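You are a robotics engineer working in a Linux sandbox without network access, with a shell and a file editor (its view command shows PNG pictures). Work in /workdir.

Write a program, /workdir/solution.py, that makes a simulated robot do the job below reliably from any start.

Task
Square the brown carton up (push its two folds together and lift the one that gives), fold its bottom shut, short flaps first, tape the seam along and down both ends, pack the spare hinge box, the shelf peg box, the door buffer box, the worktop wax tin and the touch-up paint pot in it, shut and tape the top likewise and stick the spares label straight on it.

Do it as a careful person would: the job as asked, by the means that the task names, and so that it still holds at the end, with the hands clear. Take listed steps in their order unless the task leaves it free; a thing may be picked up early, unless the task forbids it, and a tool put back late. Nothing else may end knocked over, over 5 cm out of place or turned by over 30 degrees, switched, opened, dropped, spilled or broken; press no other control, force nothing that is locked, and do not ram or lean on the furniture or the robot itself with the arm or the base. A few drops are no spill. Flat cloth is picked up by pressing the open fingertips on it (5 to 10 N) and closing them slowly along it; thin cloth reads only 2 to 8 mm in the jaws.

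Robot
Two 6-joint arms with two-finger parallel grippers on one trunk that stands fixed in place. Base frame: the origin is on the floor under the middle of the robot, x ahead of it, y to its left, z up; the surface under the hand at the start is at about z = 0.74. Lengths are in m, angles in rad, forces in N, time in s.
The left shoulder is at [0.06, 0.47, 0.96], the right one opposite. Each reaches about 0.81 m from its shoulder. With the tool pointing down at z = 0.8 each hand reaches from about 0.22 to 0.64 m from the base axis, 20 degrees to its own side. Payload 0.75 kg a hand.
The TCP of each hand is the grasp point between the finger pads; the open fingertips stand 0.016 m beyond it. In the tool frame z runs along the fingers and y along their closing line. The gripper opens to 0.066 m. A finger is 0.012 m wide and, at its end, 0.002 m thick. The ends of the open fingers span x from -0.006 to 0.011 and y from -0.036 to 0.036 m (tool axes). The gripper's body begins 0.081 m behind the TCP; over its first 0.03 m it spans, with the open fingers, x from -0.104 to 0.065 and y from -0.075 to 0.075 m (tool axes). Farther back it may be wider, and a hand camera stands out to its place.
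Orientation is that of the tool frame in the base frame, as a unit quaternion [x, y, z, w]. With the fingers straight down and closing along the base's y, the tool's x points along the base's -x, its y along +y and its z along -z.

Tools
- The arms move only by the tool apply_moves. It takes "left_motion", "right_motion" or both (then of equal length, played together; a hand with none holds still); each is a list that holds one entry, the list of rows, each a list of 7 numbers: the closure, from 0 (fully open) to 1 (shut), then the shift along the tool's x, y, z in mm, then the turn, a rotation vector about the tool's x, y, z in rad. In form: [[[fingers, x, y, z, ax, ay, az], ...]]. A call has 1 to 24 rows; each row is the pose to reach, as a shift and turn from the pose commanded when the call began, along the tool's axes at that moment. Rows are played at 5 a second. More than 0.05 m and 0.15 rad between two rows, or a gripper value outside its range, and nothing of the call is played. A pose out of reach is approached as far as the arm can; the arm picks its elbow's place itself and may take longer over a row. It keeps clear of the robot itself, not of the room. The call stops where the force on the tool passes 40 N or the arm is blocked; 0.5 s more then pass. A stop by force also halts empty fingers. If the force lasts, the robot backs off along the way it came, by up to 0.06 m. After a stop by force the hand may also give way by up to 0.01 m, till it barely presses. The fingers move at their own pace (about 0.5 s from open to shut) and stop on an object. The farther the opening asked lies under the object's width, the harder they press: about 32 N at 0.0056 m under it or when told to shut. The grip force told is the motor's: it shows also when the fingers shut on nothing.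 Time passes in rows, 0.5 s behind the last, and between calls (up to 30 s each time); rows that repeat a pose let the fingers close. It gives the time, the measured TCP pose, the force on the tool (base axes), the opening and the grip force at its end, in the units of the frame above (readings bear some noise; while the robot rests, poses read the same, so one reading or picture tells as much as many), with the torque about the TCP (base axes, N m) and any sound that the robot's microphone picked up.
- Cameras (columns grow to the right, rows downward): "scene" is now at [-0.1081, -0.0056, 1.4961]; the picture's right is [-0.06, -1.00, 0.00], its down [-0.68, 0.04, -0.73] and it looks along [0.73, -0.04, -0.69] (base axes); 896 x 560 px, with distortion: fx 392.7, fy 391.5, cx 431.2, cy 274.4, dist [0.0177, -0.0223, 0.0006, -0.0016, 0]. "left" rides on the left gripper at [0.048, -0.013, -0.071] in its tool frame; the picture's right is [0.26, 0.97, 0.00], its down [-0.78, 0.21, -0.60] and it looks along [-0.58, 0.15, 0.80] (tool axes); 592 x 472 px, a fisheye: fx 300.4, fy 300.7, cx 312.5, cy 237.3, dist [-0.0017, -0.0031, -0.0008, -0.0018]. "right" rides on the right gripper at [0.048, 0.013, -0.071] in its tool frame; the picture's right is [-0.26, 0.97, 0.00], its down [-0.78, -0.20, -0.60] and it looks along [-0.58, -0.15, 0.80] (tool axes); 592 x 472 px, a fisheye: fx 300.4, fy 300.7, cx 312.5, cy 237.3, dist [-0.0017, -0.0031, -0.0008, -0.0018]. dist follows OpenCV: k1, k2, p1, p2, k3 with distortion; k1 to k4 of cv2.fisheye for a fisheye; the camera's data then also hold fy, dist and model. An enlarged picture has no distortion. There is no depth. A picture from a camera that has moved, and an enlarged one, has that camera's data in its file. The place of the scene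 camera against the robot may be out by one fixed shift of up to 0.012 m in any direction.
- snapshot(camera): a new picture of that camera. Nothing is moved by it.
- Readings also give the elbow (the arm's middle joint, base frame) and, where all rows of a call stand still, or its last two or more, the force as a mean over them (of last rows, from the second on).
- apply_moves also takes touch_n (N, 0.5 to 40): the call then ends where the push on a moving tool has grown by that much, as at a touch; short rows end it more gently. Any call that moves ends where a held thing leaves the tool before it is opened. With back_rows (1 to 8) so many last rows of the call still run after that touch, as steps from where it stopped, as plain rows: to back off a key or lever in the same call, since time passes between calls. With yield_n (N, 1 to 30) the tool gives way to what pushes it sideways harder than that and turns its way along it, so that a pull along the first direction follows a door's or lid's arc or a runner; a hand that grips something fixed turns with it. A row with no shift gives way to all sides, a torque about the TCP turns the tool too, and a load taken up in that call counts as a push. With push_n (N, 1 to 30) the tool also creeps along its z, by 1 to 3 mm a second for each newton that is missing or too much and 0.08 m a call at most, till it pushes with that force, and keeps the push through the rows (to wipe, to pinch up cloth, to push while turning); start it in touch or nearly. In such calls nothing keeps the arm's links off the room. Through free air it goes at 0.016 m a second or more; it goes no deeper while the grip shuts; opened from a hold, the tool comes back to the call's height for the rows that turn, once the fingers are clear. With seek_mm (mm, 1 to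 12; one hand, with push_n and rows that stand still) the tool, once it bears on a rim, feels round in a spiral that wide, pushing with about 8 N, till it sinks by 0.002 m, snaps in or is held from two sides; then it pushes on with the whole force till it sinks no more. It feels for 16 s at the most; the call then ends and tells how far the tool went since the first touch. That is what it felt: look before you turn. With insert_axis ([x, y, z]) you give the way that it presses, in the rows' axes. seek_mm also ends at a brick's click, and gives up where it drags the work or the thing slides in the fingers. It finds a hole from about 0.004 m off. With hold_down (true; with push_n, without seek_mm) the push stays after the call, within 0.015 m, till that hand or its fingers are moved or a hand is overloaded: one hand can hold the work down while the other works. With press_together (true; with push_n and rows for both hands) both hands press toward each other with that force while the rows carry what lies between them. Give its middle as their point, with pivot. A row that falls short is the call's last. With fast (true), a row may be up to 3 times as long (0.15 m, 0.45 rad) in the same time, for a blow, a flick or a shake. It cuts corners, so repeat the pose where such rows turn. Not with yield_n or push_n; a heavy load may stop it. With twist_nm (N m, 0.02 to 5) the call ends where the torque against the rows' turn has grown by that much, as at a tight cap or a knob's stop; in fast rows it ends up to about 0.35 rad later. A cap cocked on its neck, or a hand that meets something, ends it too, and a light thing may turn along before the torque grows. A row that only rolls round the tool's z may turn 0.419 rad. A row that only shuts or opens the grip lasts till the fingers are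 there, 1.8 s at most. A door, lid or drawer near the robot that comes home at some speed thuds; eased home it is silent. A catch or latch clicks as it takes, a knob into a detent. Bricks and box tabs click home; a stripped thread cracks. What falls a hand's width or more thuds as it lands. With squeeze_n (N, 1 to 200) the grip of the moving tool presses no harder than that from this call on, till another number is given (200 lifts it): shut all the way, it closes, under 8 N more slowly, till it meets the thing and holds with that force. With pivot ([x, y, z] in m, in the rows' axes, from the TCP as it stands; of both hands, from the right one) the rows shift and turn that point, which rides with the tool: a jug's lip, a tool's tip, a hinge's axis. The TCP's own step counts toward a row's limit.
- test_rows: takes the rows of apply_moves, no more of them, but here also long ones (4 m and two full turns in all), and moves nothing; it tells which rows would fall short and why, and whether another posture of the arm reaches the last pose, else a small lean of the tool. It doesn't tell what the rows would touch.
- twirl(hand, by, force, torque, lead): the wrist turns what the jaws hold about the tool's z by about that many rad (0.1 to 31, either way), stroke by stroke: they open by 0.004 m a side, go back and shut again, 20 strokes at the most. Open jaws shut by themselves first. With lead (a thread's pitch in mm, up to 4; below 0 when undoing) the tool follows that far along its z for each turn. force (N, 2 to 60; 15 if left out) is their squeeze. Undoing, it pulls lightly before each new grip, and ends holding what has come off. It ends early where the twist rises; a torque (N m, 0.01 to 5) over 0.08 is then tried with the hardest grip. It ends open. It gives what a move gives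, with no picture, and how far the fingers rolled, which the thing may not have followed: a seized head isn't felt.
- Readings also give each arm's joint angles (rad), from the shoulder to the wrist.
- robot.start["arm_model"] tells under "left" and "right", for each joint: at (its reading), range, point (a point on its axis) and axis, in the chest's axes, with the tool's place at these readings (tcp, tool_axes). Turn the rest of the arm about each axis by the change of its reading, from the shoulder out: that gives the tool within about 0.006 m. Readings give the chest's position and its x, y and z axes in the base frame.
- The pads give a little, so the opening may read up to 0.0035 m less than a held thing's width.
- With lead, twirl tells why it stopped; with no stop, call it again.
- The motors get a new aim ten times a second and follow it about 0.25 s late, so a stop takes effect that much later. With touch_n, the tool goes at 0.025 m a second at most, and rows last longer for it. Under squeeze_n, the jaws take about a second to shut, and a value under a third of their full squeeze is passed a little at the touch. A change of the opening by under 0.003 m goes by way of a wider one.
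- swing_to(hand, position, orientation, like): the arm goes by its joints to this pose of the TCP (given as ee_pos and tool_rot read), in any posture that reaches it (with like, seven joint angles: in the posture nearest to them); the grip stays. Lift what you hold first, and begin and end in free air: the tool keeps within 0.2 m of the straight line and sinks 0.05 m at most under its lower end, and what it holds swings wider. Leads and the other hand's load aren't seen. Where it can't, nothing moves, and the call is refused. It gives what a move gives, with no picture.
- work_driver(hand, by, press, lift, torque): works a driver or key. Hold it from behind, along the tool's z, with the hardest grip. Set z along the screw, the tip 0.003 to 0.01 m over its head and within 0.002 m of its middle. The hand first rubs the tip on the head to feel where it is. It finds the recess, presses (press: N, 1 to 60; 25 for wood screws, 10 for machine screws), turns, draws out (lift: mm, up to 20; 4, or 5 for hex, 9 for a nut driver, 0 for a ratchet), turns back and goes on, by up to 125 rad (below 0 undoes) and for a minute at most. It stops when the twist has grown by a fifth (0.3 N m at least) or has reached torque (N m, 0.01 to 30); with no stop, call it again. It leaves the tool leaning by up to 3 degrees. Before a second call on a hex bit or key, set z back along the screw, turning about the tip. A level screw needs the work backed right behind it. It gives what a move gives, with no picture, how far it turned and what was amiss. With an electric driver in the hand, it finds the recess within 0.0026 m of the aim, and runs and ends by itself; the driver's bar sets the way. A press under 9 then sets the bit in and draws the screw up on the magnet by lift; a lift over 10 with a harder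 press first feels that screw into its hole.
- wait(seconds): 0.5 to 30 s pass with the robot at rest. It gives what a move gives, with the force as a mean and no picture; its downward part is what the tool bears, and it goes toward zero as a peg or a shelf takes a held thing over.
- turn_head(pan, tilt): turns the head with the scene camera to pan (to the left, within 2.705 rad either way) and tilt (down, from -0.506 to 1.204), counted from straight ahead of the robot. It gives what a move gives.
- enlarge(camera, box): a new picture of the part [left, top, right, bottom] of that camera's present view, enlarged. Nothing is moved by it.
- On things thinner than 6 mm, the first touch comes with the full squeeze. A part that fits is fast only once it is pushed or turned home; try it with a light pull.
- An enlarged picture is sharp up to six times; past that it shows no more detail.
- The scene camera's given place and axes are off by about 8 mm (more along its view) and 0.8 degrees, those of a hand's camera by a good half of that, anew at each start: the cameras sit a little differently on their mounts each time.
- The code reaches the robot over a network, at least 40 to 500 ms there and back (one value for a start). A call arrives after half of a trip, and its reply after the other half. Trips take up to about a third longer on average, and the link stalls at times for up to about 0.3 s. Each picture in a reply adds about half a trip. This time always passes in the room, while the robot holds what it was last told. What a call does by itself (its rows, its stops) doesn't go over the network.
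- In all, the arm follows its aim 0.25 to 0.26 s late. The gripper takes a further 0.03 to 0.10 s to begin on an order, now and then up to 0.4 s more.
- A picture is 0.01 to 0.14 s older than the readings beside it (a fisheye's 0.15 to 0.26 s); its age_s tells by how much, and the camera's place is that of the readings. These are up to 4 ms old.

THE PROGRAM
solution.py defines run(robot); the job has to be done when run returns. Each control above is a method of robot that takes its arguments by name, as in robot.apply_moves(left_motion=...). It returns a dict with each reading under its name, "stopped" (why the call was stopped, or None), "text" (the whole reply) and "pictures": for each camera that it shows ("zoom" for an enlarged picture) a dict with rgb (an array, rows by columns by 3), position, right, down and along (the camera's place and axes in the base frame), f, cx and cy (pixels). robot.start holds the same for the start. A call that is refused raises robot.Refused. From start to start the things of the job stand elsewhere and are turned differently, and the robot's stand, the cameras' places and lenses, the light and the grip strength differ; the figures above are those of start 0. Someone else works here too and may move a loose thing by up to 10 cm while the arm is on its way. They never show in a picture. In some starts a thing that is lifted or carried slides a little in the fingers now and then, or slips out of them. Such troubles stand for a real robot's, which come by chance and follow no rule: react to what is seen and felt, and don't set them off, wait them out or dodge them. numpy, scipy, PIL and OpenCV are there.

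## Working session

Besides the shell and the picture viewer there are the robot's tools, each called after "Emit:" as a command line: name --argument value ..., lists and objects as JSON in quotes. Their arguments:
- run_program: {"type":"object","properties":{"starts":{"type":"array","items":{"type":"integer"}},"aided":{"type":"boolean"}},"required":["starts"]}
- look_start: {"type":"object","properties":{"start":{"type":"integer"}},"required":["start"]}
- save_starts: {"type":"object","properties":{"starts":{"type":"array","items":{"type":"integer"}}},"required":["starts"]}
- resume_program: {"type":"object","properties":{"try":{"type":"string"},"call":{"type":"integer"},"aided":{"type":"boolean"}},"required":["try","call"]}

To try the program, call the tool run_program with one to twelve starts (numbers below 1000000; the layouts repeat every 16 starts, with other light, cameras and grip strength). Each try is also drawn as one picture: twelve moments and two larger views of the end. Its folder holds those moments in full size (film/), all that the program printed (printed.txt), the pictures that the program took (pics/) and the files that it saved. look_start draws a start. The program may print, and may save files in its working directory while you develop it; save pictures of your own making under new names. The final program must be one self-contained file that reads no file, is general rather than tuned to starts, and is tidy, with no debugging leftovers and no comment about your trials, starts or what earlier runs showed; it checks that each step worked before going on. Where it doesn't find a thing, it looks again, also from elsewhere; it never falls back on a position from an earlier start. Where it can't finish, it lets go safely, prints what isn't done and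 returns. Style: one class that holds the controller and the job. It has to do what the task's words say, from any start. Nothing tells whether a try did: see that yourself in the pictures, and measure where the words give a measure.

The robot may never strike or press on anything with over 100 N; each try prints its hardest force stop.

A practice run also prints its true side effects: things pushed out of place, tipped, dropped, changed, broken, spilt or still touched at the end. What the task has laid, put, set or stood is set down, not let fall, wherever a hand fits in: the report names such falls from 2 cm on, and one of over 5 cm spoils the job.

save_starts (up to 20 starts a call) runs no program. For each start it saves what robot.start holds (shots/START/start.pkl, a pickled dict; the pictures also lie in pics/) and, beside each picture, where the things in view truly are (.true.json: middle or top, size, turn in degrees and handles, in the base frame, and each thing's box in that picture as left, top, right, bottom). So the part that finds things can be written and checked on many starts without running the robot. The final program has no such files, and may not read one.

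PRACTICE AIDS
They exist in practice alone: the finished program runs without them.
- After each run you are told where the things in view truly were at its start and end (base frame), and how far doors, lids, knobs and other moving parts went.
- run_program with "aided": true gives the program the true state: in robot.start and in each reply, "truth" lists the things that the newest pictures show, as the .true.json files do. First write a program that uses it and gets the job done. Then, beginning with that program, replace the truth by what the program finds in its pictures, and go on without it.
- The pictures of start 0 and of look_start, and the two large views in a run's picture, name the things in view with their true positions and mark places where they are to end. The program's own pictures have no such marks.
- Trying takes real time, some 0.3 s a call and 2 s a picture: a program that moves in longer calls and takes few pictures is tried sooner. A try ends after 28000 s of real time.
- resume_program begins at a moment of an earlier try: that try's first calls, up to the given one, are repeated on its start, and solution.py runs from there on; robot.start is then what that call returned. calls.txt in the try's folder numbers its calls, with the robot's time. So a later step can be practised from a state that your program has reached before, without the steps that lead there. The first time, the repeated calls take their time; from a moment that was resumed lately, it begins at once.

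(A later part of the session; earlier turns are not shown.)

View /workdir/tmp/m.png

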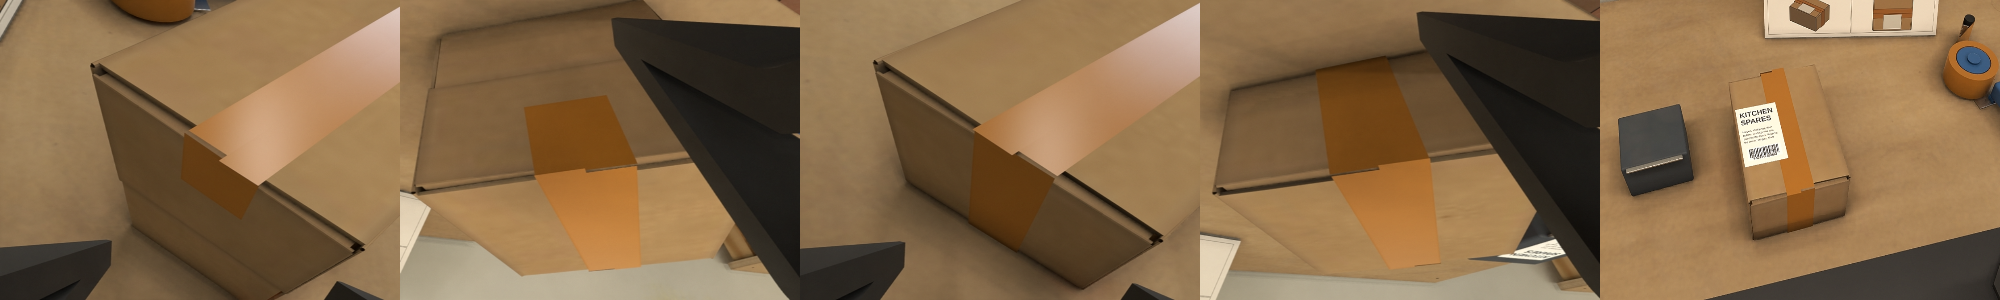

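```bash
cd /workdir; cat src/00_head.py src/30_motion.py src/90_job.py
```

```text
"""Squares, shuts, tapes, packs and labels a folding carton with two arms."""
import re
from contextlib import suppress
from functools import partial
from itertools import groupby, product
from types import SimpleNamespace

import cv2
import numpy as np
from scipy import ndimage
from scipy.optimize import least_squares
from scipy.spatial.transform import Rotation

X, Y, Z = np.eye(3)
HANDS = ("left", "right")
rad = np.radians

# The arms: shoulders, links, joint ranges, and how far each joint trails its aim.
SHOULDER = {"left": np.array([0.06, 0.47, 0.96]), "right": np.array([0.06, -0.47, 0.96])}
UPPER, CRANK, FORE, HAND = np.hypot(0.3, 0.06), np.arctan2(0.06, 0.3), 0.3, 0.2
Q_MIN = np.array([-3.054, -1.815, 0.035, -3.054, -1.832, -3.054])
Q_MAX = np.array([3.054, 1.221, 3.106, 3.054, 2.199, 3.054])
MIRROR = {"left": np.array([-1, 1, 1, -1, 1, -1]), "right": np.ones(6)}
FRICTION = np.array([0.005, 0.0098, 0.0088, 0.0036, 0.0032, 0.006])
GIVE = np.array([0.0095, 0.003, 0.0065, 0.012, 0.012, 0.04])
FARTHEST_LEAD = 0.057
FLANGE = np.array([[0.0, 0, 1], [0, 1, 0], [-1, 0, 0]])
TIP, JAW, TABLE = 0.016, 0.066, 0.74
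FINGER = np.array([(x, y, 0.0155) for x in (-0.0012, 0.0084) for y in (0.0003, 0.0012)]
                  + [(x, y, -0.012) for x in (-0.0114, 0.0137) for y in (0.0028, 0.0135)])
WORK, WORK_YAW = np.array([0.41, -0.145, TABLE]), rad(47)
PARKS = {"left": [0.3, 0.5, 1.08], "right": [0.26, -0.66, 1.1]}

# The carton: half its inner length and width, and the hinges of its short and long flaps from its middle.
LENGTH, WIDTH, HINGE, FLAP, BOARD = 0.12, 0.085, (0.047, 0.0505), 0.085, 0.0037
INVERTED, UPRIGHT = TABLE + HINGE[1] + FLAP, TABLE + HINGE[1] + BOARD
FLAPS = ("far flap", "left flap", "near flap", "right flap")
FAR, LEFT, NEAR, RIGHT = range(4)

# Colours, by log(red / green), log(blue / green) and log(green), each less that of the table.
COLOURS = {
    "blue": lambda u, v, w: (u < -0.45) & (v > 0.55),
    "bluish": lambda u, v, w: (u < -0.4) & (v > 0.4),
    "yellow": lambda u, v, w: (u < 0.13) & (v < -0.45),
    "red": lambda u, v, w: (u > 0.55) & (v > -0.12),
    "orange": lambda u, v, w: (u > 0.3) & (v < -0.4 * u) & (v > -1.75 * u),
    "green": lambda u, v, w: (u < -0.2) & (v < -0.65 * u) & (v < 0.25),
    "tape": lambda u, v, w: (v < -0.28) & (u > -0.2 * v) & (v < -1.6 * u),
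    "white": lambda u, v, w: (w > 0.1) & (v > 0.15) & (u > -0.33) & (u < 0),
    "dark": lambda u, v, w: (w < -0.5) & (v > 0.13) & (u < -0.03) & (u > -0.42),
}
COMPASS = np.array([np.cos(rad(np.arange(0, 360, 7.5))), np.sin(rad(np.arange(0, 360, 7.5)))])

# The goods: colour, size and whether they are round; then their places in the carton, out of the short flaps' way.
GOODS = {
    "spare hinge box": ("blue", np.array([0.078, 0.050, 0.034]), False),
    "shelf peg box": ("yellow", np.array([0.058, 0.040, 0.026]), False),
    "door buffer box": ("red", np.array([0.070, 0.036, 0.030]), False),
    "worktop wax tin": ("orange", np.array([0.052, 0.052, 0.027]), True),
    "touch-up paint pot": ("green", np.array([0.042, 0.042, 0.050]), True),
}
BERTHS = dict(zip(GOODS, np.array([(0, -35, -3), (0, 45, -3), (0, -35, 31), (0, -33, 61), (0, 45, 23)]) / 1000))
# The tape gun, x from handle to roller and z along the roll's axis: its parts, and balls that enclose it.
HANDLE, ROLL, ROLLER = np.array([-0.088, -0.017, 0]), np.array([0.035, 0.0095, 0.001]), np.array([0.142, -0.0505, 0])
GUN_PARTS = {"tape gun": (ROLL, (0.052, 0.052, 0.028)), "gun's handle": (HANDLE, (0.064, 0.012, 0.016)),
             "gun's head": ((0.11, -0.035, 0), (0.045, 0.03, 0.028))}
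GUN_PLATE = np.array([(x, y, -28) for x, y in ((140, -61.5), (95, -48.5), (-40.5, -33.5), (-40.5, 22), (65, 21.5), (147, -52.5))]) / 1000
GUN_GRIP = np.array([-0.078, -0.017, -0.004])
GUN_BALLS = np.array([[0.02, 0, -0.004, 0.03], [0.036, 0.01, 0, 0.058], [0.142, -0.051, 0.012, 0.017],
                      [0.142, -0.051, -0.012, 0.017], [0.1, -0.03, 0, 0.03], [-0.14, -0.017, 0, 0.02]])
# The roller's way in mm from the middle of the carton's top, the gun's pitch and skew, and its push ahead and upward
# in N. The way runs inside the card because the gun gives in the jaws; the skew keeps its side plate off the far edge.
TAPE_ON = [(175, 50, 55, -10, 0, 0), (162, 25, 58, -10, 0, 0), (162, -44, 66, -11, 0, 0), (123, -44, 67, -11, -5, 0),
           (123, -20, 64, -8, -5, 2), (124, 5, 60, -3, -5, 2), (124, 20, 56, 0, -3, 0), (114, 20, 56, 0, 0, 0),
           (108, 6, 56, 0, 0, -4), (80, 4, 60, 0, 0, -7), (35, 4, 62, 0, 0, -7)]
TAPE_OFF = [(-40, 3, 54, 0, 0, -7), (-110, 3, 45, 0, 0, -7), (-128, 4, 35, 0, 0, -6), (-141, 2, 30, 0, 0, 0),
            (-141, -12, 29, 0, 0, 0), (-116, -12, 29, 0, 5, 0), (-116, -48, 29, 0, 5, 0), (-135, -46, 45, 0, 2, 0),
            (-165, -30, 52, 0, 0, 0), (-185, 65, 54, 0, 0, 0)]
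LABEL = np.array([0.114, 0.076, 0])
LEVEL_DOUBT = np.array([0.05, 0.05, 0, 0, 0, 1])


class Packer:
    """The controller and the job."""

    def __init__(self, robot):
        self.robot, self.now = robot, robot.start
        self.rng = np.random.default_rng(0)
        self.aim, self.q, self.lead, self.sent, self.closure, self.load = {}, {}, {}, {}, {}, {}
        self.push, self.nose = {}, {hand: TIP * Z for hand in HANDS}
        self.offset, self.camera_error = {hand: np.zeros(6) for hand in HANDS}, np.zeros(6)
        self.scene = self.table_tones = self.gun = self.gun_home = self.label = None
        self.carton = SimpleNamespace(row=np.array([0.42, -0.2, rad(-85), rad(2)]), height=None, upper=np.zeros(4), lower=np.zeros(4))
        self.sightings, self.touches, self.edge, self.left_edge = [], [], 0.24, 0.35
        self.goods, self.held, self.packed, self.heard, self.drift = {}, {}, [], "", 0.0
        self.things = {"trunk": (pose([-0.07, 0, 0.4]), np.array([0.257, 0.68, 0.435]))}
        for hand in HANDS:
            self.closure[hand] = 0.0
            self.settle(hand)
            self.sent[hand] = forward(hand, self.q[hand] - sag(hand, self.q[hand]))

    # ---- readings ----

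    def call(self, name, **arguments):
        try:
            reply = getattr(self.robot, name)(**arguments)
        except self.robot.Refused as refusal:
            raise NoRoom(f"the robot refuses: {refusal}") from None
        if "left_ee_pos" in reply:
            self.now = reply
        self.heard += " ".join(re.findall(r"heard:.*", reply["text"]))
        return reply

    def at(self, hand):
        return forward(hand, self.joints(hand))

    def joints(self, hand):
        return self.offset[hand] + MIRROR[hand] * np.delete(self.now[hand + "_joint angles"], 2)

    def gap(self, hand):
        return self.now[hand + "_finger_gap"]

    def lag(self, hand):
        return self.at(hand)[:3, 3] - self.aim[hand][:3, 3]

    def settle(self, hand):
        """Take the measured pose for the aim."""
        self.aim[hand], self.q[hand] = self.at(hand), self.joints(hand)
        self.lead[hand], self.push[hand] = np.zeros(6), np.zeros(3)

    def true_up(self, hand):
        """In free air the tool should stand at its aim; what it lacks is put down to the record of the command."""
        for _ in range(2):
            if steps(self.at(hand), self.aim[hand], 0.004, 0.04) > 1:
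                aim, self.q[hand] = self.aim[hand], self.joints(hand)
                self.sent[hand] = self.command(hand, self.q[hand], np.zeros(3))
                self.go(hand, aim, step=0.02, turn=0.08)

    # ---- moves ----

    def command(self, hand, q, force):
        """What to send for a posture, aiming off for friction, weight and the force to be given."""
        self.lead[hand] = np.clip(self.lead[hand] + 4 * (q - self.q[hand]), -FRICTION, FRICTION)
        self.q[hand], self.aim[hand], self.push[hand] = q, forward(hand, q), force
        torque = levers(hand, q, put(self.aim[hand], self.nose[hand])) @ force
        if hand in self.load:
            weight, balls = self.load[hand]
            torque += weight * levers(hand, q, put(self.aim[hand], balls[0, :3]))[:, 2]
        return forward(hand, q - self.offset[hand] + self.lead[hand] - sag(hand, q) + GIVE * torque)

    def play(self, tracks, **options):
        """Send each hand through its postures and forces, one a row."""
        poses = {hand: [self.sent[hand]] for hand in tracks}
        for row in zip(*tracks.values()):
            goals = {hand: self.command(hand, *entry) for hand, entry in zip(tracks, row)}
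            n = max(steps(poses[hand][-1], T, 0.048, 0.145) for hand, T in goals.items())
            for hand, T in goals.items():
                poses[hand] += [between(poses[hand][-1], T, i / n) for i in range(1, n + 1)]
        for first in range(1, len(poses[hand]), 24):
            for hand, sent in poses.items():
                rows = inverse(self.sent[hand]) @ np.array(sent[first:first + 24])
                options[hand + "_motion"] = [np.c_[np.full(len(rows), self.closure[hand]), 1000 * rows[:, :3, 3],
                                                   Rotation.from_matrix(rows[:, :3, :3]).as_rotvec()].tolist()]
                self.sent[hand] = sent[first + len(rows) - 1]
            self.check_move(self.call("apply_moves", **options), tracks)

    def check_move(self, reply, hands):
        short = re.findall(r"short by ([0-9.]+) m and ([0-9.]+) rad", reply["text"])
        if reply["stopped"] or any(float(far) > 0.008 or float(turn) > 0.05 for far, turn in short):
            for hand in hands:
                self.settle(hand)
                self.sent[hand] = pose(reply[hand + "_ee_pos"], Rotation.from_quat(reply[hand + "_tool_rot"]).as_matrix())
            why = reply["stopped"] or "out of reach"
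            raise (Slip if "left the tool" in why else Trouble)("a move fell short: " + why)

    def swing(self, hand, rows):
        """Go to the last of some postures joint by joint, as is best where the wrist is nearly straight."""
        before, (q, force) = self.q[hand], rows[-1]
        T = self.command(hand, q, force)
        try:
            reply = self.call("swing_to", hand=hand, position=T[:3, 3].tolist(), like=np.insert(MIRROR[hand] * q, 2, 0).tolist(),
                              orientation=Rotation.from_matrix(T[:3, :3]).as_quat().tolist())
        except NoRoom:
            self.q[hand] = before
            return self.play({hand: rows})
        self.sent[hand] = T
        self.check_move(reply, [hand])

    def move(self, paths, step=0.03, turn=0.1, rest=0, push=None, **options):
        """Straight moves through the poses given for each hand, the hands in step.

        push gives, for a hand, the force that it is to bear on the work with: one for all poses or one for each.
        """
        paths = {h: [p] if isinstance(p, np.ndarray) else list(p) for h, p in paths.items()}
        forces = {h: np.broadcast_to((push or {}).get(h, 0.0), (len(p), 3)) for h, p in paths.items()}
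        tracks, last = {h: [(self.q[h], self.push[h])] for h in paths}, dict(self.aim)
        for k, leg in enumerate(zip(*paths.values())):
            n = max(max(steps(last[h], T, step, turn), int(np.linalg.norm(forces[h][k] - tracks[h][-1][1]) / 3))
                    for h, T in zip(paths, leg))
            for hand, T in zip(paths, leg):
                before = tracks[hand][-1][1]
                for t in np.arange(1, n + 1) / n:
                    q = nearest_posture(hand, between(last[hand], T, t), tracks[hand][-1][0])
                    if q is None or (q < Q_MIN).any() or (q > Q_MAX).any():
                        raise Trouble(f"the {hand} hand cannot reach {T[:3, 3].round(2)}")
                    tracks[hand].append((q, before + t * (forces[hand][k] - before)))
                last[hand] = T
        self.play({h: t[1:] + t[-1:] * rest for h, t in tracks.items()}, **options)

    def go(self, hand, path, push=0.0, **options):
        self.move({hand: path}, push={hand: push}, **options)

    def by(self, hand, offset, **options):
        self.go(hand, shift(self.aim[hand], offset), **options)

    def grip(self, closure, *hands, **options):
        self.closure.update({hand: float(closure) for hand in hands})
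        self.play({hand: [(self.q[hand], self.push[hand])] * 3 for hand in hands}, **options)

    def regrip(self, hand, gap, T, push=0.0):
        """Change the opening on the way to a pose; card that slides out of the jaws meanwhile is no mishap."""
        self.closure[hand] = 1 - gap / JAW
        for _ in range(3):
            with suppress(Slip):
                return self.go(hand, T, push, step=0.003, rest=2)

    def bear(self, hand, force, reach=0.02):
        """Push with a force on what the fingers meet within reach of their aim."""
        way, gone, more = unit(force), 0.0, 0.0
        for _ in range(6):
            self.by(hand, more * way, push=force, step=0.004)
            more = self.lag(hand) @ way
            gone += more
            if abs(more) < 0.002:
                return
            if abs(gone) > reach:
                break
        raise Trouble(f"the {hand} hand does not meet the carton where it should")

    def balls(self, hand, closure=None):
        balls = hand_balls(self.closure[hand] if closure is None else closure)
        return np.vstack([balls, self.load[hand][1]]) if hand in self.load else balls

    def clearances(self, hand, track, closure=None, without=()):
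        """For each posture, how far the arm and its load stay from each thing in the room."""
        points, radii = arm_balls(hand, np.atleast_2d(track), self.balls(hand, closure))
        gaps = [points[..., 2] - TABLE + 0.03 * ("table" in without) * (np.arange(len(radii)) < 8)]
        gaps += [box_distance(*box, points) for name, box in self.things.items() if name not in without]
        other = HANDS[hand == "left"]
        if other not in without:
            others, their_radii = arm_balls(other, self.q[other][None], self.balls(other))
            gaps.append((np.linalg.norm(points[:, :, None] - others[0], axis=-1) - their_radii).min(axis=-1))
        return (np.array(gaps) - radii).min(axis=-1).T

    def route(self, hand, goal):
        """Corners of a free way to a posture, found by growing a tree from each end."""
        start = self.q[hand]
        need = np.minimum(self.clearances(hand, [start, goal]).min(axis=0) - 0.002, 0.03)

        def free(a, b):
            track = np.linspace(a, b, int(np.abs(b - a).max() / 0.03) + 2)
            blocked = (self.clearances(hand, track) < need).any(axis=1)
            return (True, b) if not blocked.any() else (False, track[max(blocked.argmax() - 2, 0)])

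        if free(start, goal)[0]:
            return [start, goal]
        low = np.maximum(np.minimum(start, goal) - 0.7, Q_MIN + 0.1)
        high = np.minimum(np.maximum(start, goal) + 0.7, Q_MAX - 0.1)
        low[2] = max(low[2], 0.5)
        trees = [[[start]], [[goal]]]
        for count in range(1500):
            target, tips = self.rng.uniform(low, high), {}
            for side in (count % 2, 1 - count % 2):
                branch = min(trees[side], key=lambda way: np.linalg.norm(way[-1] - target))
                joined, target = free(branch[-1], target)
                tips[side] = branch + [target]
                trees[side].append(tips[side])
            if joined:
                way = tips[0] + tips[1][::-1]
                way = np.vstack([np.linspace(a, b, 4, endpoint=False) for a, b in zip(way, way[1:])] + [goal])
                corners = [0]
                while corners[-1] < len(way) - 1:
                    i = corners[-1]
                    corners.append(next((j for j in range(len(way) - 1, i, -1) if free(way[i], way[j])[0]), i + 1))
                return way[corners]
        raise Trouble(f"no free way for the {hand} hand")

    def travel(self, hand, path):
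        """Go round everything to the first pose of path, in a posture that can follow the rest."""
        path = [path] if isinstance(path, np.ndarray) else path
        tracks = [follow(hand, path, q) for q in postures(hand, path[0])]
        tracks = [t for t in tracks if t[0] > 0]
        if not tracks:
            raise Trouble(f"the {hand} hand cannot reach {path[0][:3, 3].round(2)}")
        for _ in range(5):
            goal = max(tracks, key=lambda t: min(t[0], 0.3) - 0.02 * np.abs(t[1][0] - self.q[hand]).sum())[1][0]
            if self.pass_through(hand, self.route(hand, goal)):
                return self.true_up(hand)
        raise Trouble(f"the {hand} wrist keeps turning the other way")

    def pass_through(self, hand, corners):
        """Follow a route from posture to posture, and tell whether the wrist has kept to it."""
        track = []
        for leg, (a, b) in enumerate(zip(corners, corners[1:]), 1):
            n = int(np.abs(b - a).max() / 0.12) + 1
            while True:
                poses = [forward(hand, q) for q in np.linspace(a, b, n + 1)]
                if all(steps(A, B, 0.036, 0.115) == 1 for A, B in zip(poses, poses[1:])):
                    break
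                n += 1 + n // 8
            track += [(leg * (abs(q[4]) < 0.24), q) for q in np.linspace(a, b, n + 1)[1:]]
        track[-2:] = [(0, q) for _, q in track[-2:]]
        for straight, part in groupby(track, lambda entry: entry[0]):
            rows = [(q, np.zeros(3)) for _, q in part]
            if straight:
                self.swing(hand, rows)
            else:
                self.play({hand: rows})
            if np.abs(self.joints(hand) - self.q[hand]).max() > 0.5:
                self.q[hand] = self.joints(hand)
                return False
        return True

    def rate(self, hand, path, closure, without, near):
        """How well an arm can follow a path: up to 1, and below 0 if it cannot."""
        room, track = best_track(hand, path)
        if room < 0.02:
            return -1.0
        gap = self.clearances(hand, track, closure, ("table", *without)).min()
        return min(room / 0.3, 1) / 3 + min(gap / near, 1) * 2 / 3 if gap > 0 else max(gap * 10, -0.9)

    def choose(self, hand, paths, closure=None, without=(), near=0.02):
        """Of many paths, listed from the most wanted on, the best that the arm can follow."""
        best, most = None, 0.0
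        for i, path in enumerate(paths):
            cost = 0.1 * i / len(paths)
            if most > 1 - cost:
                break
            score = self.rate(hand, path, closure, without, near) - cost
            if score > most:
                best, most = path, score
        if best is None:
            raise NoRoom(f"the {hand} hand has no room for its work")
        return best

    def back_off(self, hand):
        """Draw a hand back and up from whatever it touches."""
        self.settle(hand)
        for offset in (0.03 * Z - 0.04 * self.aim[hand][:3, 2], 0.04 * Z, -0.04 * self.aim[hand][:3, 2]):
            if follow(hand, [self.aim[hand], shift(self.aim[hand], offset)], self.q[hand])[0] > 0:
                return self.by(hand, offset, step=0.012)

    # ---- the job ----

    def release(self, hand):
        """Put back what a hand still holds, and draw it back."""
        with suppress(Trouble):
            self.settle(hand)
            held = self.held.get(hand)
            if held and self.gap(hand) > 0.01:
                self.by(hand, 0.03 * Z, step=0.012)
                self.set_down(hand, [shift(held.home, 0.06 * Z), held.home])
        self.held.pop(hand, None)
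        self.load.pop(hand, None)
        self.nose[hand] = TIP * Z
        with suppress(Trouble):
            self.grip(min(self.closure[hand], 0.6), hand)
        with suppress(Trouble):
            if np.linalg.norm(self.at(hand)[:3, 3] - PARKS[hand]) > 0.03:
                self.back_off(hand)

    def withdraw(self):
        for hand in HANDS[::-1]:
            self.release(hand)
        self.park()

    def attempt(self, step, *arguments, tries=4):
        """Do a step; after trouble, draw back, look at everything anew and try again."""
        for left in range(tries - 1, -1, -1):
            try:
                return step(*arguments)
            except Trouble as trouble:
                print(f"{step.__name__}: {trouble}")
                self.withdraw()
                if not left or isinstance(trouble, NoRoom) and left < tries - 1:
                    raise
                self.survey()

    def get_ready(self):
        """Learn the errors of the arms and the camera, find everything and make room."""
        self.face_table()
        self.calibrate(12, False)
        self.survey()
        self.attempt(self.calibrate, 3, True)
        self.survey()
        self.clear_table()
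        self.attempt(self.calibrate, 3, True)
        self.survey()

    def open_carton(self):
        if self.carton.height is None:
            if self.carton.row[3] < rad(8):
                self.lay_ready()
            if self.carton.row[3] < rad(32):
                self.push_folds()
            self.stand_up()
        self.square()

    def shut_and_tape(self):
        self.slide(WORK, WORK_YAW, 0.025)
        self.shut_short_flaps()
        self.slide(WORK, WORK_YAW)
        self.shut_long_flaps()
        self.tape_seam()

    def stand_upright(self):
        self.slide((max(0.4, self.edge + 0.11), -0.19), rad(10))
        if self.carton.height == INVERTED:
            self.turn_over()
        self.spread_long_flaps()

    def label_carton(self):
        self.slide((0.42, -0.12), 0)
        self.stick_label()

    def work(self):
        """Do the whole job, or tell what is left of it."""
        plan = [("squaring the carton up", self.open_carton), ("shutting and taping its bottom", self.shut_and_tape),
                ("standing it upright", self.stand_upright), *[(f"packing the {name}", self.pack, name) for name in GOODS],
                ("shutting and taping its top", self.shut_and_tape), ("sticking the label on", self.label_carton)]
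        try:
            self.get_ready()
            while plan:
                self.attempt(*plan[0][1:])
                del plan[0]
            print("The carton is packed, taped and labelled.")
        except Trouble as trouble:
            with suppress(Trouble):
                self.withdraw()
            print(f"Stopped because {trouble}. Not done: {', '.join(step[0] for step in plan)}.")


def run(robot):
    Packer(robot).work()
```

```bash
cd /workdir; cat src/75_tape.py src/80_pack.py
```

```text
    # ---- the tape ----

    def gun_pose(self, roller, pitch, ahead):
        """The tool pose that brings the held gun's roller to a point, its nose pitched down by so many degrees."""
        u, v = dipped(ahead, pitch), dipped(ahead, pitch - 90)
        return along(pose(roller, np.column_stack([u, v, np.cross(u, v)])), -ROLLER) @ self.held["right"].grip

    def note_grip(self, grip):
        self.held["right"].grip = grip
        self.load["right"] = (4.5, np.c_[put(inverse(grip), GUN_BALLS[:, :3]), GUN_BALLS[:, 3]])
        self.nose["right"] = put(inverse(grip), ROLLER)

    def take_gun(self):
        """Lift the tape gun by its handle."""
        self.find_gun()
        home = self.gun if self.gun_home is None else self.gun_home
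        paths = [[shift(self.gun @ grip, 0.07 * Z), self.gun @ grip, home @ grip]
                 for grip in (tool(GUN_GRIP, dipped(X, dip), Y) for dip in (31, 36, 41, 46, 51))]
        _, T, back = self.choose("right", paths, 0, (*GUN_PARTS, "left"), near=0.008)
        self.closure["right"] = 0.0
        self.travel("right", [shift(T, 0.07 * Z), T])
        if not still_there(self.look(put(self.gun, ROLL), 0.14), "bluish", put(self.gun, drum(0.072, 0) + ROLL + 0.024 * Z)):
            raise Trouble("the tape gun has moved")
        self.go("right", T, step=0.01)
        self.grip(1, "right")
        if not 0.012 < self.gap("right") < 0.03:
            self.grip(0, "right")
            raise Trouble("the tape gun is not in the jaws")
        for name in GUN_PARTS:
            del self.things[name]
        self.held["right"] = SimpleNamespace(name="tape gun", home=back, opening=0)
        self.gun_home = home
        self.note_grip(inverse(self.gun) @ T)
        self.by("right", 0.16 * Z, step=0.02)

    def see_gun(self):
        """Find how the gun sits in the jaws, from the edges of its side plate and its roll as seen in a few poses."""
        arcs = [drum(diameter, 0)[2:17] + ROLL - 0.025 * Z for diameter in (0.106, 0.072)]
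        lines = dashes([edge for line in (GUN_PLATE, *arcs) for edge in zip(line, line[1:])]) - GUN_GRIP
        seat, sights = along(inverse(self.held["right"].grip), GUN_GRIP), []
        for yaw in (45, 15, 65, 30):
            with suppress(NoRoom):
                self.travel("right", self.choose("right", [[self.gun_pose(np.array([0.5, y, z]), 55, heading(rad(yaw)))]
                                                           for y, z in product((-0.15, -0.25, -0.35), (0.98, 1.03))]))
                T = self.at("right")
                view = self.look(put(T @ seat, [0.13, 0, 0]), 0.19)
                view.hidden[:] = False
                x, fit = fit_edges(view, lambda rows: np.array([put(T @ seat @ nudge(row), lines) for row in rows]),
                                   np.zeros(6), [0.008, 0.006, 0.008, 0.05, 0.25, 0.06])
                if fit > 0.3:
                    sights.append((view, T, project(view, put(T @ seat @ nudge(x), GUN_PLATE - GUN_GRIP)), GUN_PLATE - GUN_GRIP))
            if len(sights) > 1:
                S, misfit = fit_outline(sights, [seat], np.array([0.003, 0.001, 0.003, 0.02, 0.08, 0.02]))
                if misfit < 0.003:
                    return self.note_grip(inverse(along(S, -GUN_GRIP)))
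        raise Trouble("the tape gun is not to be seen in the hand")

    def return_gun(self):
        home = self.held["right"].home
        self.set_down("right", [shift(home, 0.08 * Z), home])
        self.nose["right"], self.gun, self.gun_home = TIP * Z, self.gun_home, None
        self.note_gun()

    def tape_path(self, marks):
        f, yaw = self.frame()[1], self.carton.row[2]
        return [self.gun_pose(self.top() + (x * f + z * Z) / 1000, pitch, heading(yaw + rad(skew))) for x, z, pitch, skew, _, _ in marks]

    def roll_tape(self, marks):
        """Lead the roller along marks, and tell what was heard meanwhile."""
        self.heard, f = "", self.frame()[1]
        self.go("right", self.tape_path(marks), [ahead * f + up * Z for *_, ahead, up in marks], step=0.006, turn=0.04)
        return self.heard

    def tape_seam(self):
        """Tape up the far wall, along the seam and down the near wall, while the left hand holds the flaps."""
        for tries_left in (2, 1, 0):
            try:
                self.take_gun()
                self.see_gun()
                break
            except Trouble as trouble:
                if not tries_left:
                    raise
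                print(f"take_gun: {trouble}")
                self.release("right")
                self.park("right")
        self.see_carton(0.008, 3, 2)
        _, f, n = self.frame()
        self.travel("right", self.tape_path(TAPE_ON + TAPE_OFF))
        self.go("left", self.aim["left"], push=-22 * Z)
        if "rip" not in self.roll_tape(TAPE_ON[1:]):
            raise Trouble("the tape does not catch")
        aside = shift(self.aim["left"], 0.06 * n + 0.05 * f)
        self.go("left", [shift(self.aim["left"], 0.03 * Z + 0.03 * n), shift(aside, 0.03 * Z), shift(aside, 0.005 * Z)], step=0.012)
        self.go("left", aside, push=-24 * Z, step=0.004)
        self.roll_tape(TAPE_OFF)
        self.by("left", 0.04 * Z + 0.03 * n, step=0.012)
        self.return_gun()
        view = self.find_carton()
        seam = self.top() + np.linspace(0.114, -0.114, 20)[:, None] * self.frame()[1]
        taped = sample(coloured(view, "tape"), project(view, seam))
        if taped.mean() < 0.75 or not (taped[:2].any() and taped[-2:].any()):
            raise Trouble("the tape does not lie along the whole seam")

    # ---- packing ----

    def berth(self, name, offset=(1, 1, 1)):
        """Where a good is to stand, lying across the carton."""
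        floor = flat([*self.carton.row[:2], TABLE + 2 * BOARD + GOODS[name][1][2] / 2], self.carton.row[2])
        return floor @ flat(BERTHS[name] * offset, np.pi / 2)

    def packing_paths(self, name, grip):
        """The ways down into the carton to a good's berth, with the good either way round."""
        berth = shift(self.berth(name), -self.drift * self.frame()[1])
        way = [shift(self.berth(name, (0.7, 0.7, 0)), 0.2 * Z), shift(berth, 0.045 * Z), berth]
        turn = np.pi / 2 - np.arctan2(grip[1, 1], grip[0, 1])
        return [[T @ flat([0, 0, 0], turn + half) @ grip for T in way] for half in (0, np.pi)]

    def packing_grips(self, name):
        """The grips with which the right hand can bring a good to its berth."""
        good = self.goods[name]
        choices = [self.grips(good, 0.016, [(lean, 0)]) for lean in (0, 12, -12, 22, -22, 30)]
        scores = [max(self.rate("right", path, 1 - good.size[1] / JAW, ("carton", *HANDS), 0.012)
                      for path in self.packing_paths(name, grips[0])) for grips in choices]
        if max(scores) <= 0:
            raise NoRoom(f"no way into the carton for the {name}")
        return [grip for grips, score in zip(choices, scores) if score > 0.8 * max(scores) for grip in grips]

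    def pack(self, name):
        """Put a good in the carton; the left hand first brings it within reach of the right if need be."""
        self.find_good(name)
        grips = self.packing_grips(name)
        try:
            self.way_to("right", name, grips)
        except NoRoom:
            self.hand_over(name, grips)
        grip = self.pick("right", name, grips)
        self.see_carton(0.008, 3)
        load = self.load.pop("right")
        path = self.choose("right", self.packing_paths(name, grip), 1 - self.goods[name].size[1] / JAW, ("carton",), near=0.012)
        self.load["right"] = load
        self.goods[name].T = path[-1] @ inverse(grip)
        self.held["right"].opening = 1 - (self.goods[name].size[1] + 0.01) / JAW
        self.travel("right", path)
        self.see_carton(0.006, 2)
        self.set_down("right", path)
        self.check_berth(name)

    def check_berth(self, name):
        """See that a good stands at its berth, by the far and right edges of its top, and aim better for the next."""
        view, (colour, size, _) = self.find_carton(), GOODS[name]
        berth, (_, f, n) = self.berth(name), self.frame()
        scale = pixels_per_metre(view, berth[:3, 3])
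        for pixels in blobs(coloured(view, colour) & outline(view, put(berth, block(size)), 0.02), 0.005 * scale, (0.015 * scale) ** 2):
            top = sight(view, pixels, berth[2, 3] + size[2] / 2) - berth[:3, 3]
            ahead, aside = np.percentile(top @ f, 99.5) - size[1] / 2, np.percentile(top @ n, 0.5) + size[0] / 2
            if max(abs(ahead), abs(aside)) < 0.014:
                self.drift += 0.6 * ahead
                self.packed.append(name)
                return self.note_carton()
        raise Trouble(f"the {name} is not at its place in the carton")

    def hand_over(self, name, grips):
        """The left hand stands a good where the right can take it by one of some grips."""
        good, goals = self.goods[name], []
        for spot, yaw in product(self.free_spots(name, np.arange(0.29, 0.44, 0.02), (0.04, 0.02, 0.06, 0)), rad(np.arange(0, 180, 30))):
            paths = [[shift(T, 0.045 * Z), T] for T in (flat(spot, yaw) @ grip for grip in grips[::1 + 2 * good.round])]
            if len(goals) < 12 and any(self.rate("right", path, 0, (name, *HANDS), 0.012) > 0.7 for path in paths):
                goals += [flat(spot, yaw), flat(spot, yaw + np.pi)]
        self.shift_good("left", name, goals)
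        self.park("left")
        self.find_good(name)

    # ---- the label ----

    def take_label(self):
        """Peel the label off its feeder by the end that stands out; gives the way its jaws face."""
        self.find_label()
        d, front = self.label[:3, 0], put(self.label, -LABEL[0] / 2 * X)
        paths = [[tip(front + x * d + z * Z, dipped(d, dip), roll * Z) for x, z in ((-0.03, 0.012), (0.015, 0), (-0.09, 0.036), (-0.09, 0.14))]
                 for dip, roll in product((20, 25, 30), (1, -1))]
        path = self.choose("left", paths, 0.55, ("label feeder",), near=0.01)
        self.closure["left"] = 0.55
        self.travel("left", path)
        if not still_there(self.look(front, 0.16), "white", put(self.label, block(LABEL))):
            raise Trouble("the label has moved")
        self.go("left", path[1], step=0.006)
        self.grip(1, "left")
        self.go("left", path[2], step=0.006)
        self.go("left", path[3], step=0.015)
        return np.sign(path[0][2, 1])

    def stick_label(self):
        """Lay the label beside the tape, along the carton, and press it on."""
        roll = self.take_label()
        self.see_carton(0.008, 3)
        _, f, n = self.frame()
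        end = self.top() + 0.043 * n - LABEL[0] / 2 * f
        path = [tip(end + x * f + z * Z, dipped(f, dip), roll * Z)
                for x, z, dip in ((0.024, 0.12, 30), (0.024, 0.07, 30), (0.018, 0.045, 28), (0.015, 0.025, 25), (0.015, 0.01, 22))]
        self.load["left"] = (0, np.array([[0, 0, 0.05, 0.04], [0, 0, 0.09, 0.04]]))
        self.travel("left", path)
        del self.load["left"]
        self.go("left", path[1:], step=0.006)
        self.dab(end + 0.09 * f, False)
        self.grip(0.8, "left")
        self.go("left", [shift(path[-1], 0.004 * Z - 0.04 * f), shift(path[-1], 0.05 * Z - 0.07 * f)], step=0.006)
        self.by("right", 0.03 * Z, step=0.01)
        self.park("left")
        for x in (0.06, 0.035, 0.01, 0.104):
            self.dab(end + x * f, True)
        self.park()

    def dab(self, point, lift):
        _, f, n = self.frame()
        touches = [resting(tip(point, dipped(way, dip), roll * n), point[2], 0.04)
                   for way, dip, roll in product((f, -f), (90, 80, 70), (1, -1))]
        path = self.choose("right", [[shift(T, 0.04 * Z), T] for T in touches], 0.4, ("carton", *FLAPS), near=0.01)
        self.closure["right"] = 0.4
        self.travel("right", path)
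        self.go("right", [shift(path[1], 0.008 * Z), path[1]] + [path[0]] * lift, step=0.006, push=[0 * Z, -6 * Z] + [0 * Z] * lift)
```

```bash
cd /workdir; cat src/40_eyes.py src/50_goods.py
```

```text
    # ---- looking ----

    def look(self, middle, half):
        """An enlarged view of what lies within half of a point."""
        correction = nudge(self.camera_error, WORK)
        whole = SimpleNamespace(**{**vars(self.scene), "eye": correction @ self.scene.eye})
        middle = np.asarray(middle, float)
        size = np.minimum(half * pixels_per_metre(whole, middle) * np.array([1, 0.8]), np.divide(whole.size, 2))
        centre = np.clip(project(whole, middle), size, whole.size - size)
        box = np.r_[centre - size, centre + size].round().astype(int).tolist()
        picture = self.call("enlarge", camera="scene", box=box)["pictures"]["zoom"]
        view = view_of(picture)
        view.eye, view.rgb, view.fields = correction @ view.eye, picture["rgb"], {}
        view.tones = tones(view.rgb) - self.table_tones
        solid = cv2.morphologyEx(coloured(view, "dark").astype(np.uint8), cv2.MORPH_OPEN, np.ones((9, 9)))
        view.hidden = cv2.dilate(solid, np.ones((9, 9))) > 0
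        return view

    def park(self, *hands):
        for hand in hands or HANDS:
            if np.linalg.norm(self.aim[hand][:3, 3] - PARKS[hand]) > 0.01:
                self.travel(hand, tool(PARKS[hand], -Z, Y))

    def face_table(self):
        self.things["leaflet"] = (pose([0.85, -0.3, 0.9]), np.array([0.27, 0.4, 0.2]))
        self.things["unseen"] = (pose([0.5, 0, TABLE]), np.array([0.5, 1, 0.08]))
        self.park()
        self.call("turn_head", pan=-0.22, tilt=0.9)
        picture = self.call("snapshot", camera="scene")["pictures"]["scene"]
        self.scene = view_of(picture)
        spots = np.mgrid[0.35:0.55:0.01, -0.5:0.3:0.01, TABLE:1].reshape(3, -1).T
        self.table_tones = np.median(sample(tones(picture["rgb"]), project(self.scene, spots)), axis=0)

    def showing(self, hand, low, high, least_dip):
        """A free pose, between two heights, in which the camera sees both fingertips, if there is one."""
        side, eye = 1 if hand == "left" else -1, self.scene.eye[:3, 3]
        for _ in range(3000):
            x, y, z, dip, yaw, roll = self.rng.uniform([self.edge + 0.04, -0.15, low, least_dip, -120, -120],
                                                       [0.55, self.left_edge - 0.05 if side > 0 else 0.6, high, 90, 30, 120])
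            T = tip([x, side * y, z], dipped(heading(rad(side * yaw)), dip), heading(rad(side * yaw + 90)))
            T = resting(turned(T, T[:3, 2], rad(roll), T[:3, 3]), z)
            room, track = best_track(hand, [shift(T, 0.05 * Z), T])
            if room > 0.3 and (self.clearances(hand, track, 0).min(axis=0)[1:] > 0.025).all():
                middles, radii = arm_balls(hand, track[-1:], hand_balls(0)[4:])
                rays = np.array([unit(end - eye) for end in finger_ends(T)])
                apart = np.linalg.norm(np.cross(middles[0, :, None] - eye, rays), axis=-1) - radii[:, None]
                if apart.min() > 0.012 and (middles[0, :, 2] - radii).min() > TABLE + 0.012:
                    return T

    def calibrate(self, count, touch):
        """Show the fingertips to the camera, in the air or on the table, and find its errors and those of the joints."""
        for k, hand in enumerate(HANDS):
            self.grip(0, hand)
            shown = sum(arm == k for arm, _ in self.touches) if touch else 0
            for _ in range(2 * count):
                T = self.showing(hand, *((TABLE, TABLE, 65) if touch else (0.85, 1.02, 15))) if shown < count else None
                if T is None:
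                    break
                self.travel(hand, [shift(T, 0.05 * Z), T] if touch else T)
                with suppress(Trouble):
                    if touch and self.touch_table(hand, T):
                        self.touches.append((k, self.joints(hand) - self.offset[hand]))
                view = self.look(T[:3, 3], 0.11)
                marks = finger_marks(view, self.at(hand), self.gap(hand))
                view = SimpleNamespace(eye=inverse(nudge(self.camera_error, WORK)) @ view.eye, f=view.f, centre=view.centre)
                self.sightings += [(k, self.joints(hand) - self.offset[hand], view, *mark) for mark in marks]
                if touch:
                    self.go(hand, shift(T, 0.05 * Z))
                shown += bool(marks)
            self.park(hand)
        errors, misfit = fit_errors(self.sightings, self.touches)
        if misfit > 0.002 or len(self.sightings) < 20:
            raise Trouble("the arms and the camera do not agree")
        self.camera_error = errors[12:]
        for hand, offset in zip(HANDS, errors.reshape(3, 6)):
            self.offset[hand], self.q[hand] = offset, self.q[hand] + offset - self.offset[hand]
            self.aim[hand] = forward(hand, self.q[hand])

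    def touch_table(self, hand, T):
        self.go(hand, shift(T, 0.01 * Z), step=0.015)
        for depth in (0.004, 0.009, 0.014):
            self.go(hand, shift(T, -depth * Z), step=0.0025)
            if self.lag(hand)[2] > 0.003:
                return True
        return False

    def survey(self):
        """Find everything on the table; what the carton now hides counts as standing where it was last seen."""
        self.park()
        if self.carton.height is None:
            self.find_furniture()
        finders = {name: partial(self.find_good, name) for name in GOODS if name not in self.packed}
        for name, find in {**finders, "label feeder": self.find_label, "tape gun": self.find_gun}.items():
            with suppress(Trouble if name in self.things else ()):
                find()
        folded = min(self.carton.upper[[LEFT, RIGHT]]) > rad(30)
        self.find_carton(np.array([not folded, 1, not folded, 1]) * (150 if self.carton.height else 0))
        self.things.pop("unseen", None)

    def find_furniture(self):
        """The table's near and left edges, and the leaflet that stands at its back."""
        view = self.look([0.5, -0.1, TABLE], 0.7)
        spots = np.mgrid[0.2:0.42:0.002, -0.6:0.3:0.01, TABLE:1].transpose(1, 2, 3, 0)[:, :, 0]
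        wood = (np.abs(sample(view.tones, project(view, spots))) < [0.12, 0.15, 0.2]).all(axis=-1)
        self.edge = np.median(spots[np.cumsum(wood - 0.5, axis=0).argmin(axis=0), 0, 0])
        spots = np.mgrid[0.36:0.75:0.01, 0.335:0.55:0.005, TABLE:1].transpose(1, 2, 3, 0)[:, :, 0]
        strips = np.median(sample(view.tones, project(view, spots)), axis=0)
        self.left_edge = spots[0, np.argmax(np.r_[np.abs(strips[3:] - strips[:-3]).max(axis=1), 1] > 0.06), 1] + 0.01
        feet = [sight(view, pixels, TABLE) for pixels in blobs(coloured(view, "white"), 3, 300)]
        feet = [p[(p[:, 0] > 0.4) & (p[:, 0] < 0.85) & (np.abs(p[:, 1] + 0.25) < 0.45)] for p in feet]
        feet = [p for p in feet if len(p) > 300 and np.ptp(p[:, 1]) > 0.22]
        if feet:
            points = min(feet, key=lambda p: p[:, 0].min())
            depths = {yaw: points @ heading(yaw) for yaw in rad(np.arange(-40, 41))}
            yaw = max(depths, key=lambda yaw: (depths[yaw] < depths[yaw].min() + 0.015).sum())
            local = put(inverse(flat([0, 0, 0], yaw)), points[depths[yaw] < depths[yaw].min() + 0.02])
            middle = put(flat([0, 0, 0], yaw), [local[:, 0].min() + 0.1, (local[:, 1].min() + local[:, 1].max()) / 2, 0.87])
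            self.things["leaflet"] = (flat(middle, yaw), np.array([0.1, np.ptp(local[:, 1]) / 2 + 0.005, 0.13]))

    def search(self, name, colour, z, fit, half):
        """Look for a thing where it was last seen, then at each patch of its colour, then with the arms away."""
        for attempt in range(3):
            if attempt == 0 and name in self.things:
                places = [self.things[name][0][:3, 3]]
            else:
                if attempt == 2:
                    self.park()
                view = self.look([0.48, -0.12, TABLE], 0.66)
                patches = blobs(coloured(view, colour), 3, (0.012 * pixels_per_metre(view, WORK)) ** 2)
                places = [sight(view, pixels.mean(axis=0), z) for pixels in patches]
                places = [p for p in places if self.edge - 0.03 < p[0] < 0.8 and -0.8 < p[1] < 0.6
                          and box_distance(*self.things["leaflet"], p) > 0][:4]
            for place in places:
                view = self.look(place, half)
                scale = pixels_per_metre(view, place)
                for pixels in blobs(coloured(view, colour), 0.005 * scale, (0.015 * scale) ** 2)[:3]:
                    found = fit(view, pixels, sight(view, pixels.mean(axis=0), z))
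                    if found is not None:
                        return found
        raise Trouble(f"the {name} is not to be seen")

    def find_good(self, name):
        colour, size, is_round = GOODS[name]
        solid = drum(size[0], size[2]) if is_round else block(size)

        def fit(view, pixels, middle):
            whole, best, least = with_print(view, pixels, pixels_per_metre(view, middle)), None, 0.003
            for order in ([0, 1, 2], [0, 2, 1], [1, 2, 0]):
                corners, upright = solid[:, order], is_round and order[2] == 2
                starts = [flat([*middle[:2], TABLE + size[order[2]] / 2], k * np.pi / 4) for k in range(1 if upright else 4)]
                T, misfit = fit_outline([(view, np.eye(4), whole, corners)], starts, LEVEL_DOUBT)
                if misfit < least:
                    best, least = SimpleNamespace(T=T, size=size[order], corners=corners, round=upright), misfit - 0.001
                if least < 0.0003:
                    break
            return best

        good = self.goods[name] = self.search(name, colour, TABLE + size[2] / 2, fit, 0.13)
        self.things[name] = (good.T, good.size / 2)
        return good

    def find_label(self):
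        """The label on its feeder; its x axis points into the feeder."""

        def fit(view, pixels, middle):
            starts = [flat(middle, yaw) for yaw in (-0.5, 0, 0.5)]
            T, misfit = fit_outline([(view, np.eye(4), pixels, block(LABEL))], starts, LEVEL_DOUBT)
            return flat(T[:3, 3], wrap(yaw_of(T), np.pi)) if misfit < 0.003 else None

        self.label = self.search("label feeder", "white", TABLE + 0.075, fit, 0.15)
        self.things["label feeder"] = (along(self.label, [0.0145, 0, -0.037]), np.array([0.0715, 0.06, 0.039]))

    def find_gun(self):
        def fit(view, pixels, middle):
            scale = pixels_per_metre(view, middle)
            blue = blobs(coloured(view, "bluish"), 2, (0.03 * scale) ** 2)
            away = [sight(view, part.mean(axis=0), middle[2]) - middle for part in blue]
            hubs, handles = ([k for k, d in enumerate(away) if near < np.linalg.norm(d) < far] for near, far in ((0, 0.06), (0.09, 0.17)))
            if hubs and handles:
                parts = [(pixels, drum(0.106, 0.05) + ROLL), (blue[hubs[0]], drum(0.072, 0) + ROLL + 0.024 * Z),
                         (blue[handles[0]], block([0.124, 0.02, 0.03]) + HANDLE)]
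                start = along(flat(middle, np.arctan2(*-away[handles[0]][1::-1]) - 0.2), -ROLL * [1, 1, 0])
                T, misfit = fit_outline([(view, np.eye(4), *part) for part in parts], [start], LEVEL_DOUBT)
                return T if misfit < 0.003 else None

        self.gun = self.search("tape gun", "tape", TABLE + 0.029, fit, 0.24)
        self.note_gun()

    def note_gun(self):
        for name, (middle, half) in GUN_PARTS.items():
            self.things[name] = (along(self.gun, middle), np.array(half))

    # ---- the goods ----

    def grips(self, good, depth=0.022, leans=None):
        """Tool poses in the frame of a good that hold it across its short side, leaning ahead and aside."""
        leans = leans or [(lean, aside) for aside in (0, 14, -14) for lean in (0, 15, -15, 30, -30, 42, -42, 52, -52)]
        yaws = rad(np.arange(0, 360, 20)) if good.round else (0, np.pi)
        height = max(good.size[2] / 2 - depth, 0.007 - good.size[2] / 2)
        grips = []
        for (lean, aside), yaw in product(leans, yaws):
            end = height * Z + 0.007 * np.tan(rad(lean)) * heading(yaw)
            T = along(tip(end, dipped(heading(yaw), 90 - lean), heading(yaw + np.pi / 2)), [-0.003, 0, 0])
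            grips.append(turned(T, heading(yaw), rad(aside), height * Z))
        return grips

    def way_to(self, hand, name, grips):
        """The way down to a good by the best of some grips, and the closure of the jaws for it."""
        good = self.goods[name]
        opening = max(0, 1 - (good.size[1] + 0.018) / JAW)
        paths = [[shift(T, 0.045 * Z), T] for T in (good.T @ grip for grip in grips)]
        return self.choose(hand, paths, opening, (name, *HANDS), near=0.012), opening

    def pick(self, hand, name, grips):
        """Lift a good by the best of some grips; gives the grip."""
        good = self.goods[name]
        (above, T), opening = self.way_to(hand, name, grips)
        self.closure[hand] = opening
        self.travel(hand, [above, T])
        if not still_there(self.look(good.T[:3, 3], 0.1), GOODS[name][0], put(good.T, good.corners)):
            raise Trouble(f"the {name} has moved")
        for height in (good.size[2] / 2, 0):
            self.go(hand, shift(T, height * Z), step=0.008)
            if self.lag(hand)[2] > 0.005:
                raise Trouble(f"the fingers came down on the {name}")
        self.grip(1, hand)
        if abs(self.gap(hand) + 0.0015 - good.size[1]) > 0.006:
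            self.grip(opening, hand)
            raise Trouble(f"the {name} is not in the jaws")
        grip = inverse(good.T) @ T
        del self.things[name]
        self.held[hand] = SimpleNamespace(name=name, home=T, opening=opening)
        self.load[hand] = (0.8, np.array([[*inverse(grip)[:3, 3], np.linalg.norm(good.size[:2]) / 2]]))
        self.go(hand, above, step=0.015)
        return grip

    def set_down(self, hand, path):
        """Bring what a hand holds along a path to rest, let go, and go back the same way."""
        self.travel(hand, path)
        if self.gap(hand) < 0.01:
            raise Slip(f"the {self.held[hand].name} has slipped out")
        self.go(hand, path[1:-1] + [shift(path[-1], 0.012 * Z)], step=0.015)
        self.go(hand, shift(path[-1], -0.002 * Z), step=0.004)
        del self.load[hand]
        self.grip(self.held.pop(hand).opening, hand)
        self.go(hand, path[-2::-1], step=0.015)

    def free_spots(self, name, xs, ys):
        """Places on the table with room for a good and for fingers round it, the roomiest first."""
        spots = np.array([(x, y, TABLE + self.goods[name].size[2] / 2) for y in ys for x in xs
                          if x > self.edge + 0.05 and y < self.left_edge - 0.045])
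        room = np.min([box_distance(*box, spots) for other, box in self.things.items() if other != name], axis=0)
        order = np.argsort(-np.minimum(room, 0.085), kind="stable")
        return spots[order[room[order] > 0.05]][:12]

    def shift_good(self, hand, name, goals):
        """Carry a good to one of some poses on the table."""
        good = self.goods[name]
        grip = self.pick(hand, name, self.grips(good))
        goals = [T @ grip for T in goals]
        balls = self.load.pop(hand)
        try:
            path = self.choose(hand, [[shift(T, 0.045 * Z), T] for T in goals], self.held[hand].opening, near=0.012)
        finally:
            self.load[hand] = balls
        good.T = path[-1] @ inverse(grip)
        self.set_down(hand, path)
        self.things[name] = (good.T, good.size / 2)

    def free_good(self, name):
        """Draw a good away from its neighbours with a fingertip on its top."""
        good = self.find_good(name)
        middle, near = good.T[:3, 3], np.arange(-0.06, 0.061, 0.015)
        touches = [resting(tip(middle, dipped(heading(yaw), dip), roll * heading(yaw + np.pi / 2)), middle[2] + good.size[2] / 2, 0)
                   for dip, yaw, roll in product((75, 60, 45), rad([45, -45, 90, 0, -90]), (1, -1))]
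        hand = "left" if middle[1] > 0.03 else "right"
        path = self.choose(hand, [[shift(T, 0.04 * Z), T, shift(T, spot - middle), shift(T, spot - middle + 0.04 * Z)]
                                  for spot in self.free_spots(name, middle[0] + near, middle[1] + near)[:4] for T in touches],
                           1, (name,), near=0.008)
        self.closure[hand] = 1.0
        self.travel(hand, path)
        self.go(hand, [path[1], *path[1:], path[3]], step=0.006, push=np.outer([0, -5, -5, 0, 0], Z))
        self.park(hand)

    def clear_away(self, name):
        """Stand a good to the left of where the carton is worked on."""

        def places(xs, ys):
            return [flat(spot, yaw) for spot in self.free_spots(name, xs, ys) for yaw in rad(np.arange(0, 360, 45))]

        good = self.find_good(name)
        if good.T[1, 3] - good.size[0] / 2 > 0.1:
            return
        try:
            self.way_to("left", name, self.grips(good))
        except NoRoom:
            self.park("left")
            self.shift_good("right", name, places(np.arange(0.27, 0.44, 0.02), (0.04, 0.02, 0.06, 0, 0.08, -0.02)))
            self.park("right")
            self.find_good(name)
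        self.shift_good("left", name, places(np.arange(0.28, 0.62, 0.02), np.arange(0.19, 0.47, 0.02)))

    def clear_table(self):
        """Clear all goods away, from the left on; one that is hemmed in waits for the others."""
        waiting = sorted((name for name in GOODS if name not in self.packed), key=lambda name: -self.goods[name].T[1, 3])
        for turn in range(4):
            for name in list(waiting):
                with suppress(NoRoom):
                    if turn > 1:
                        self.free_good(name)
                    self.attempt(self.clear_away, name)
                    waiting.remove(name)
        self.park()
```

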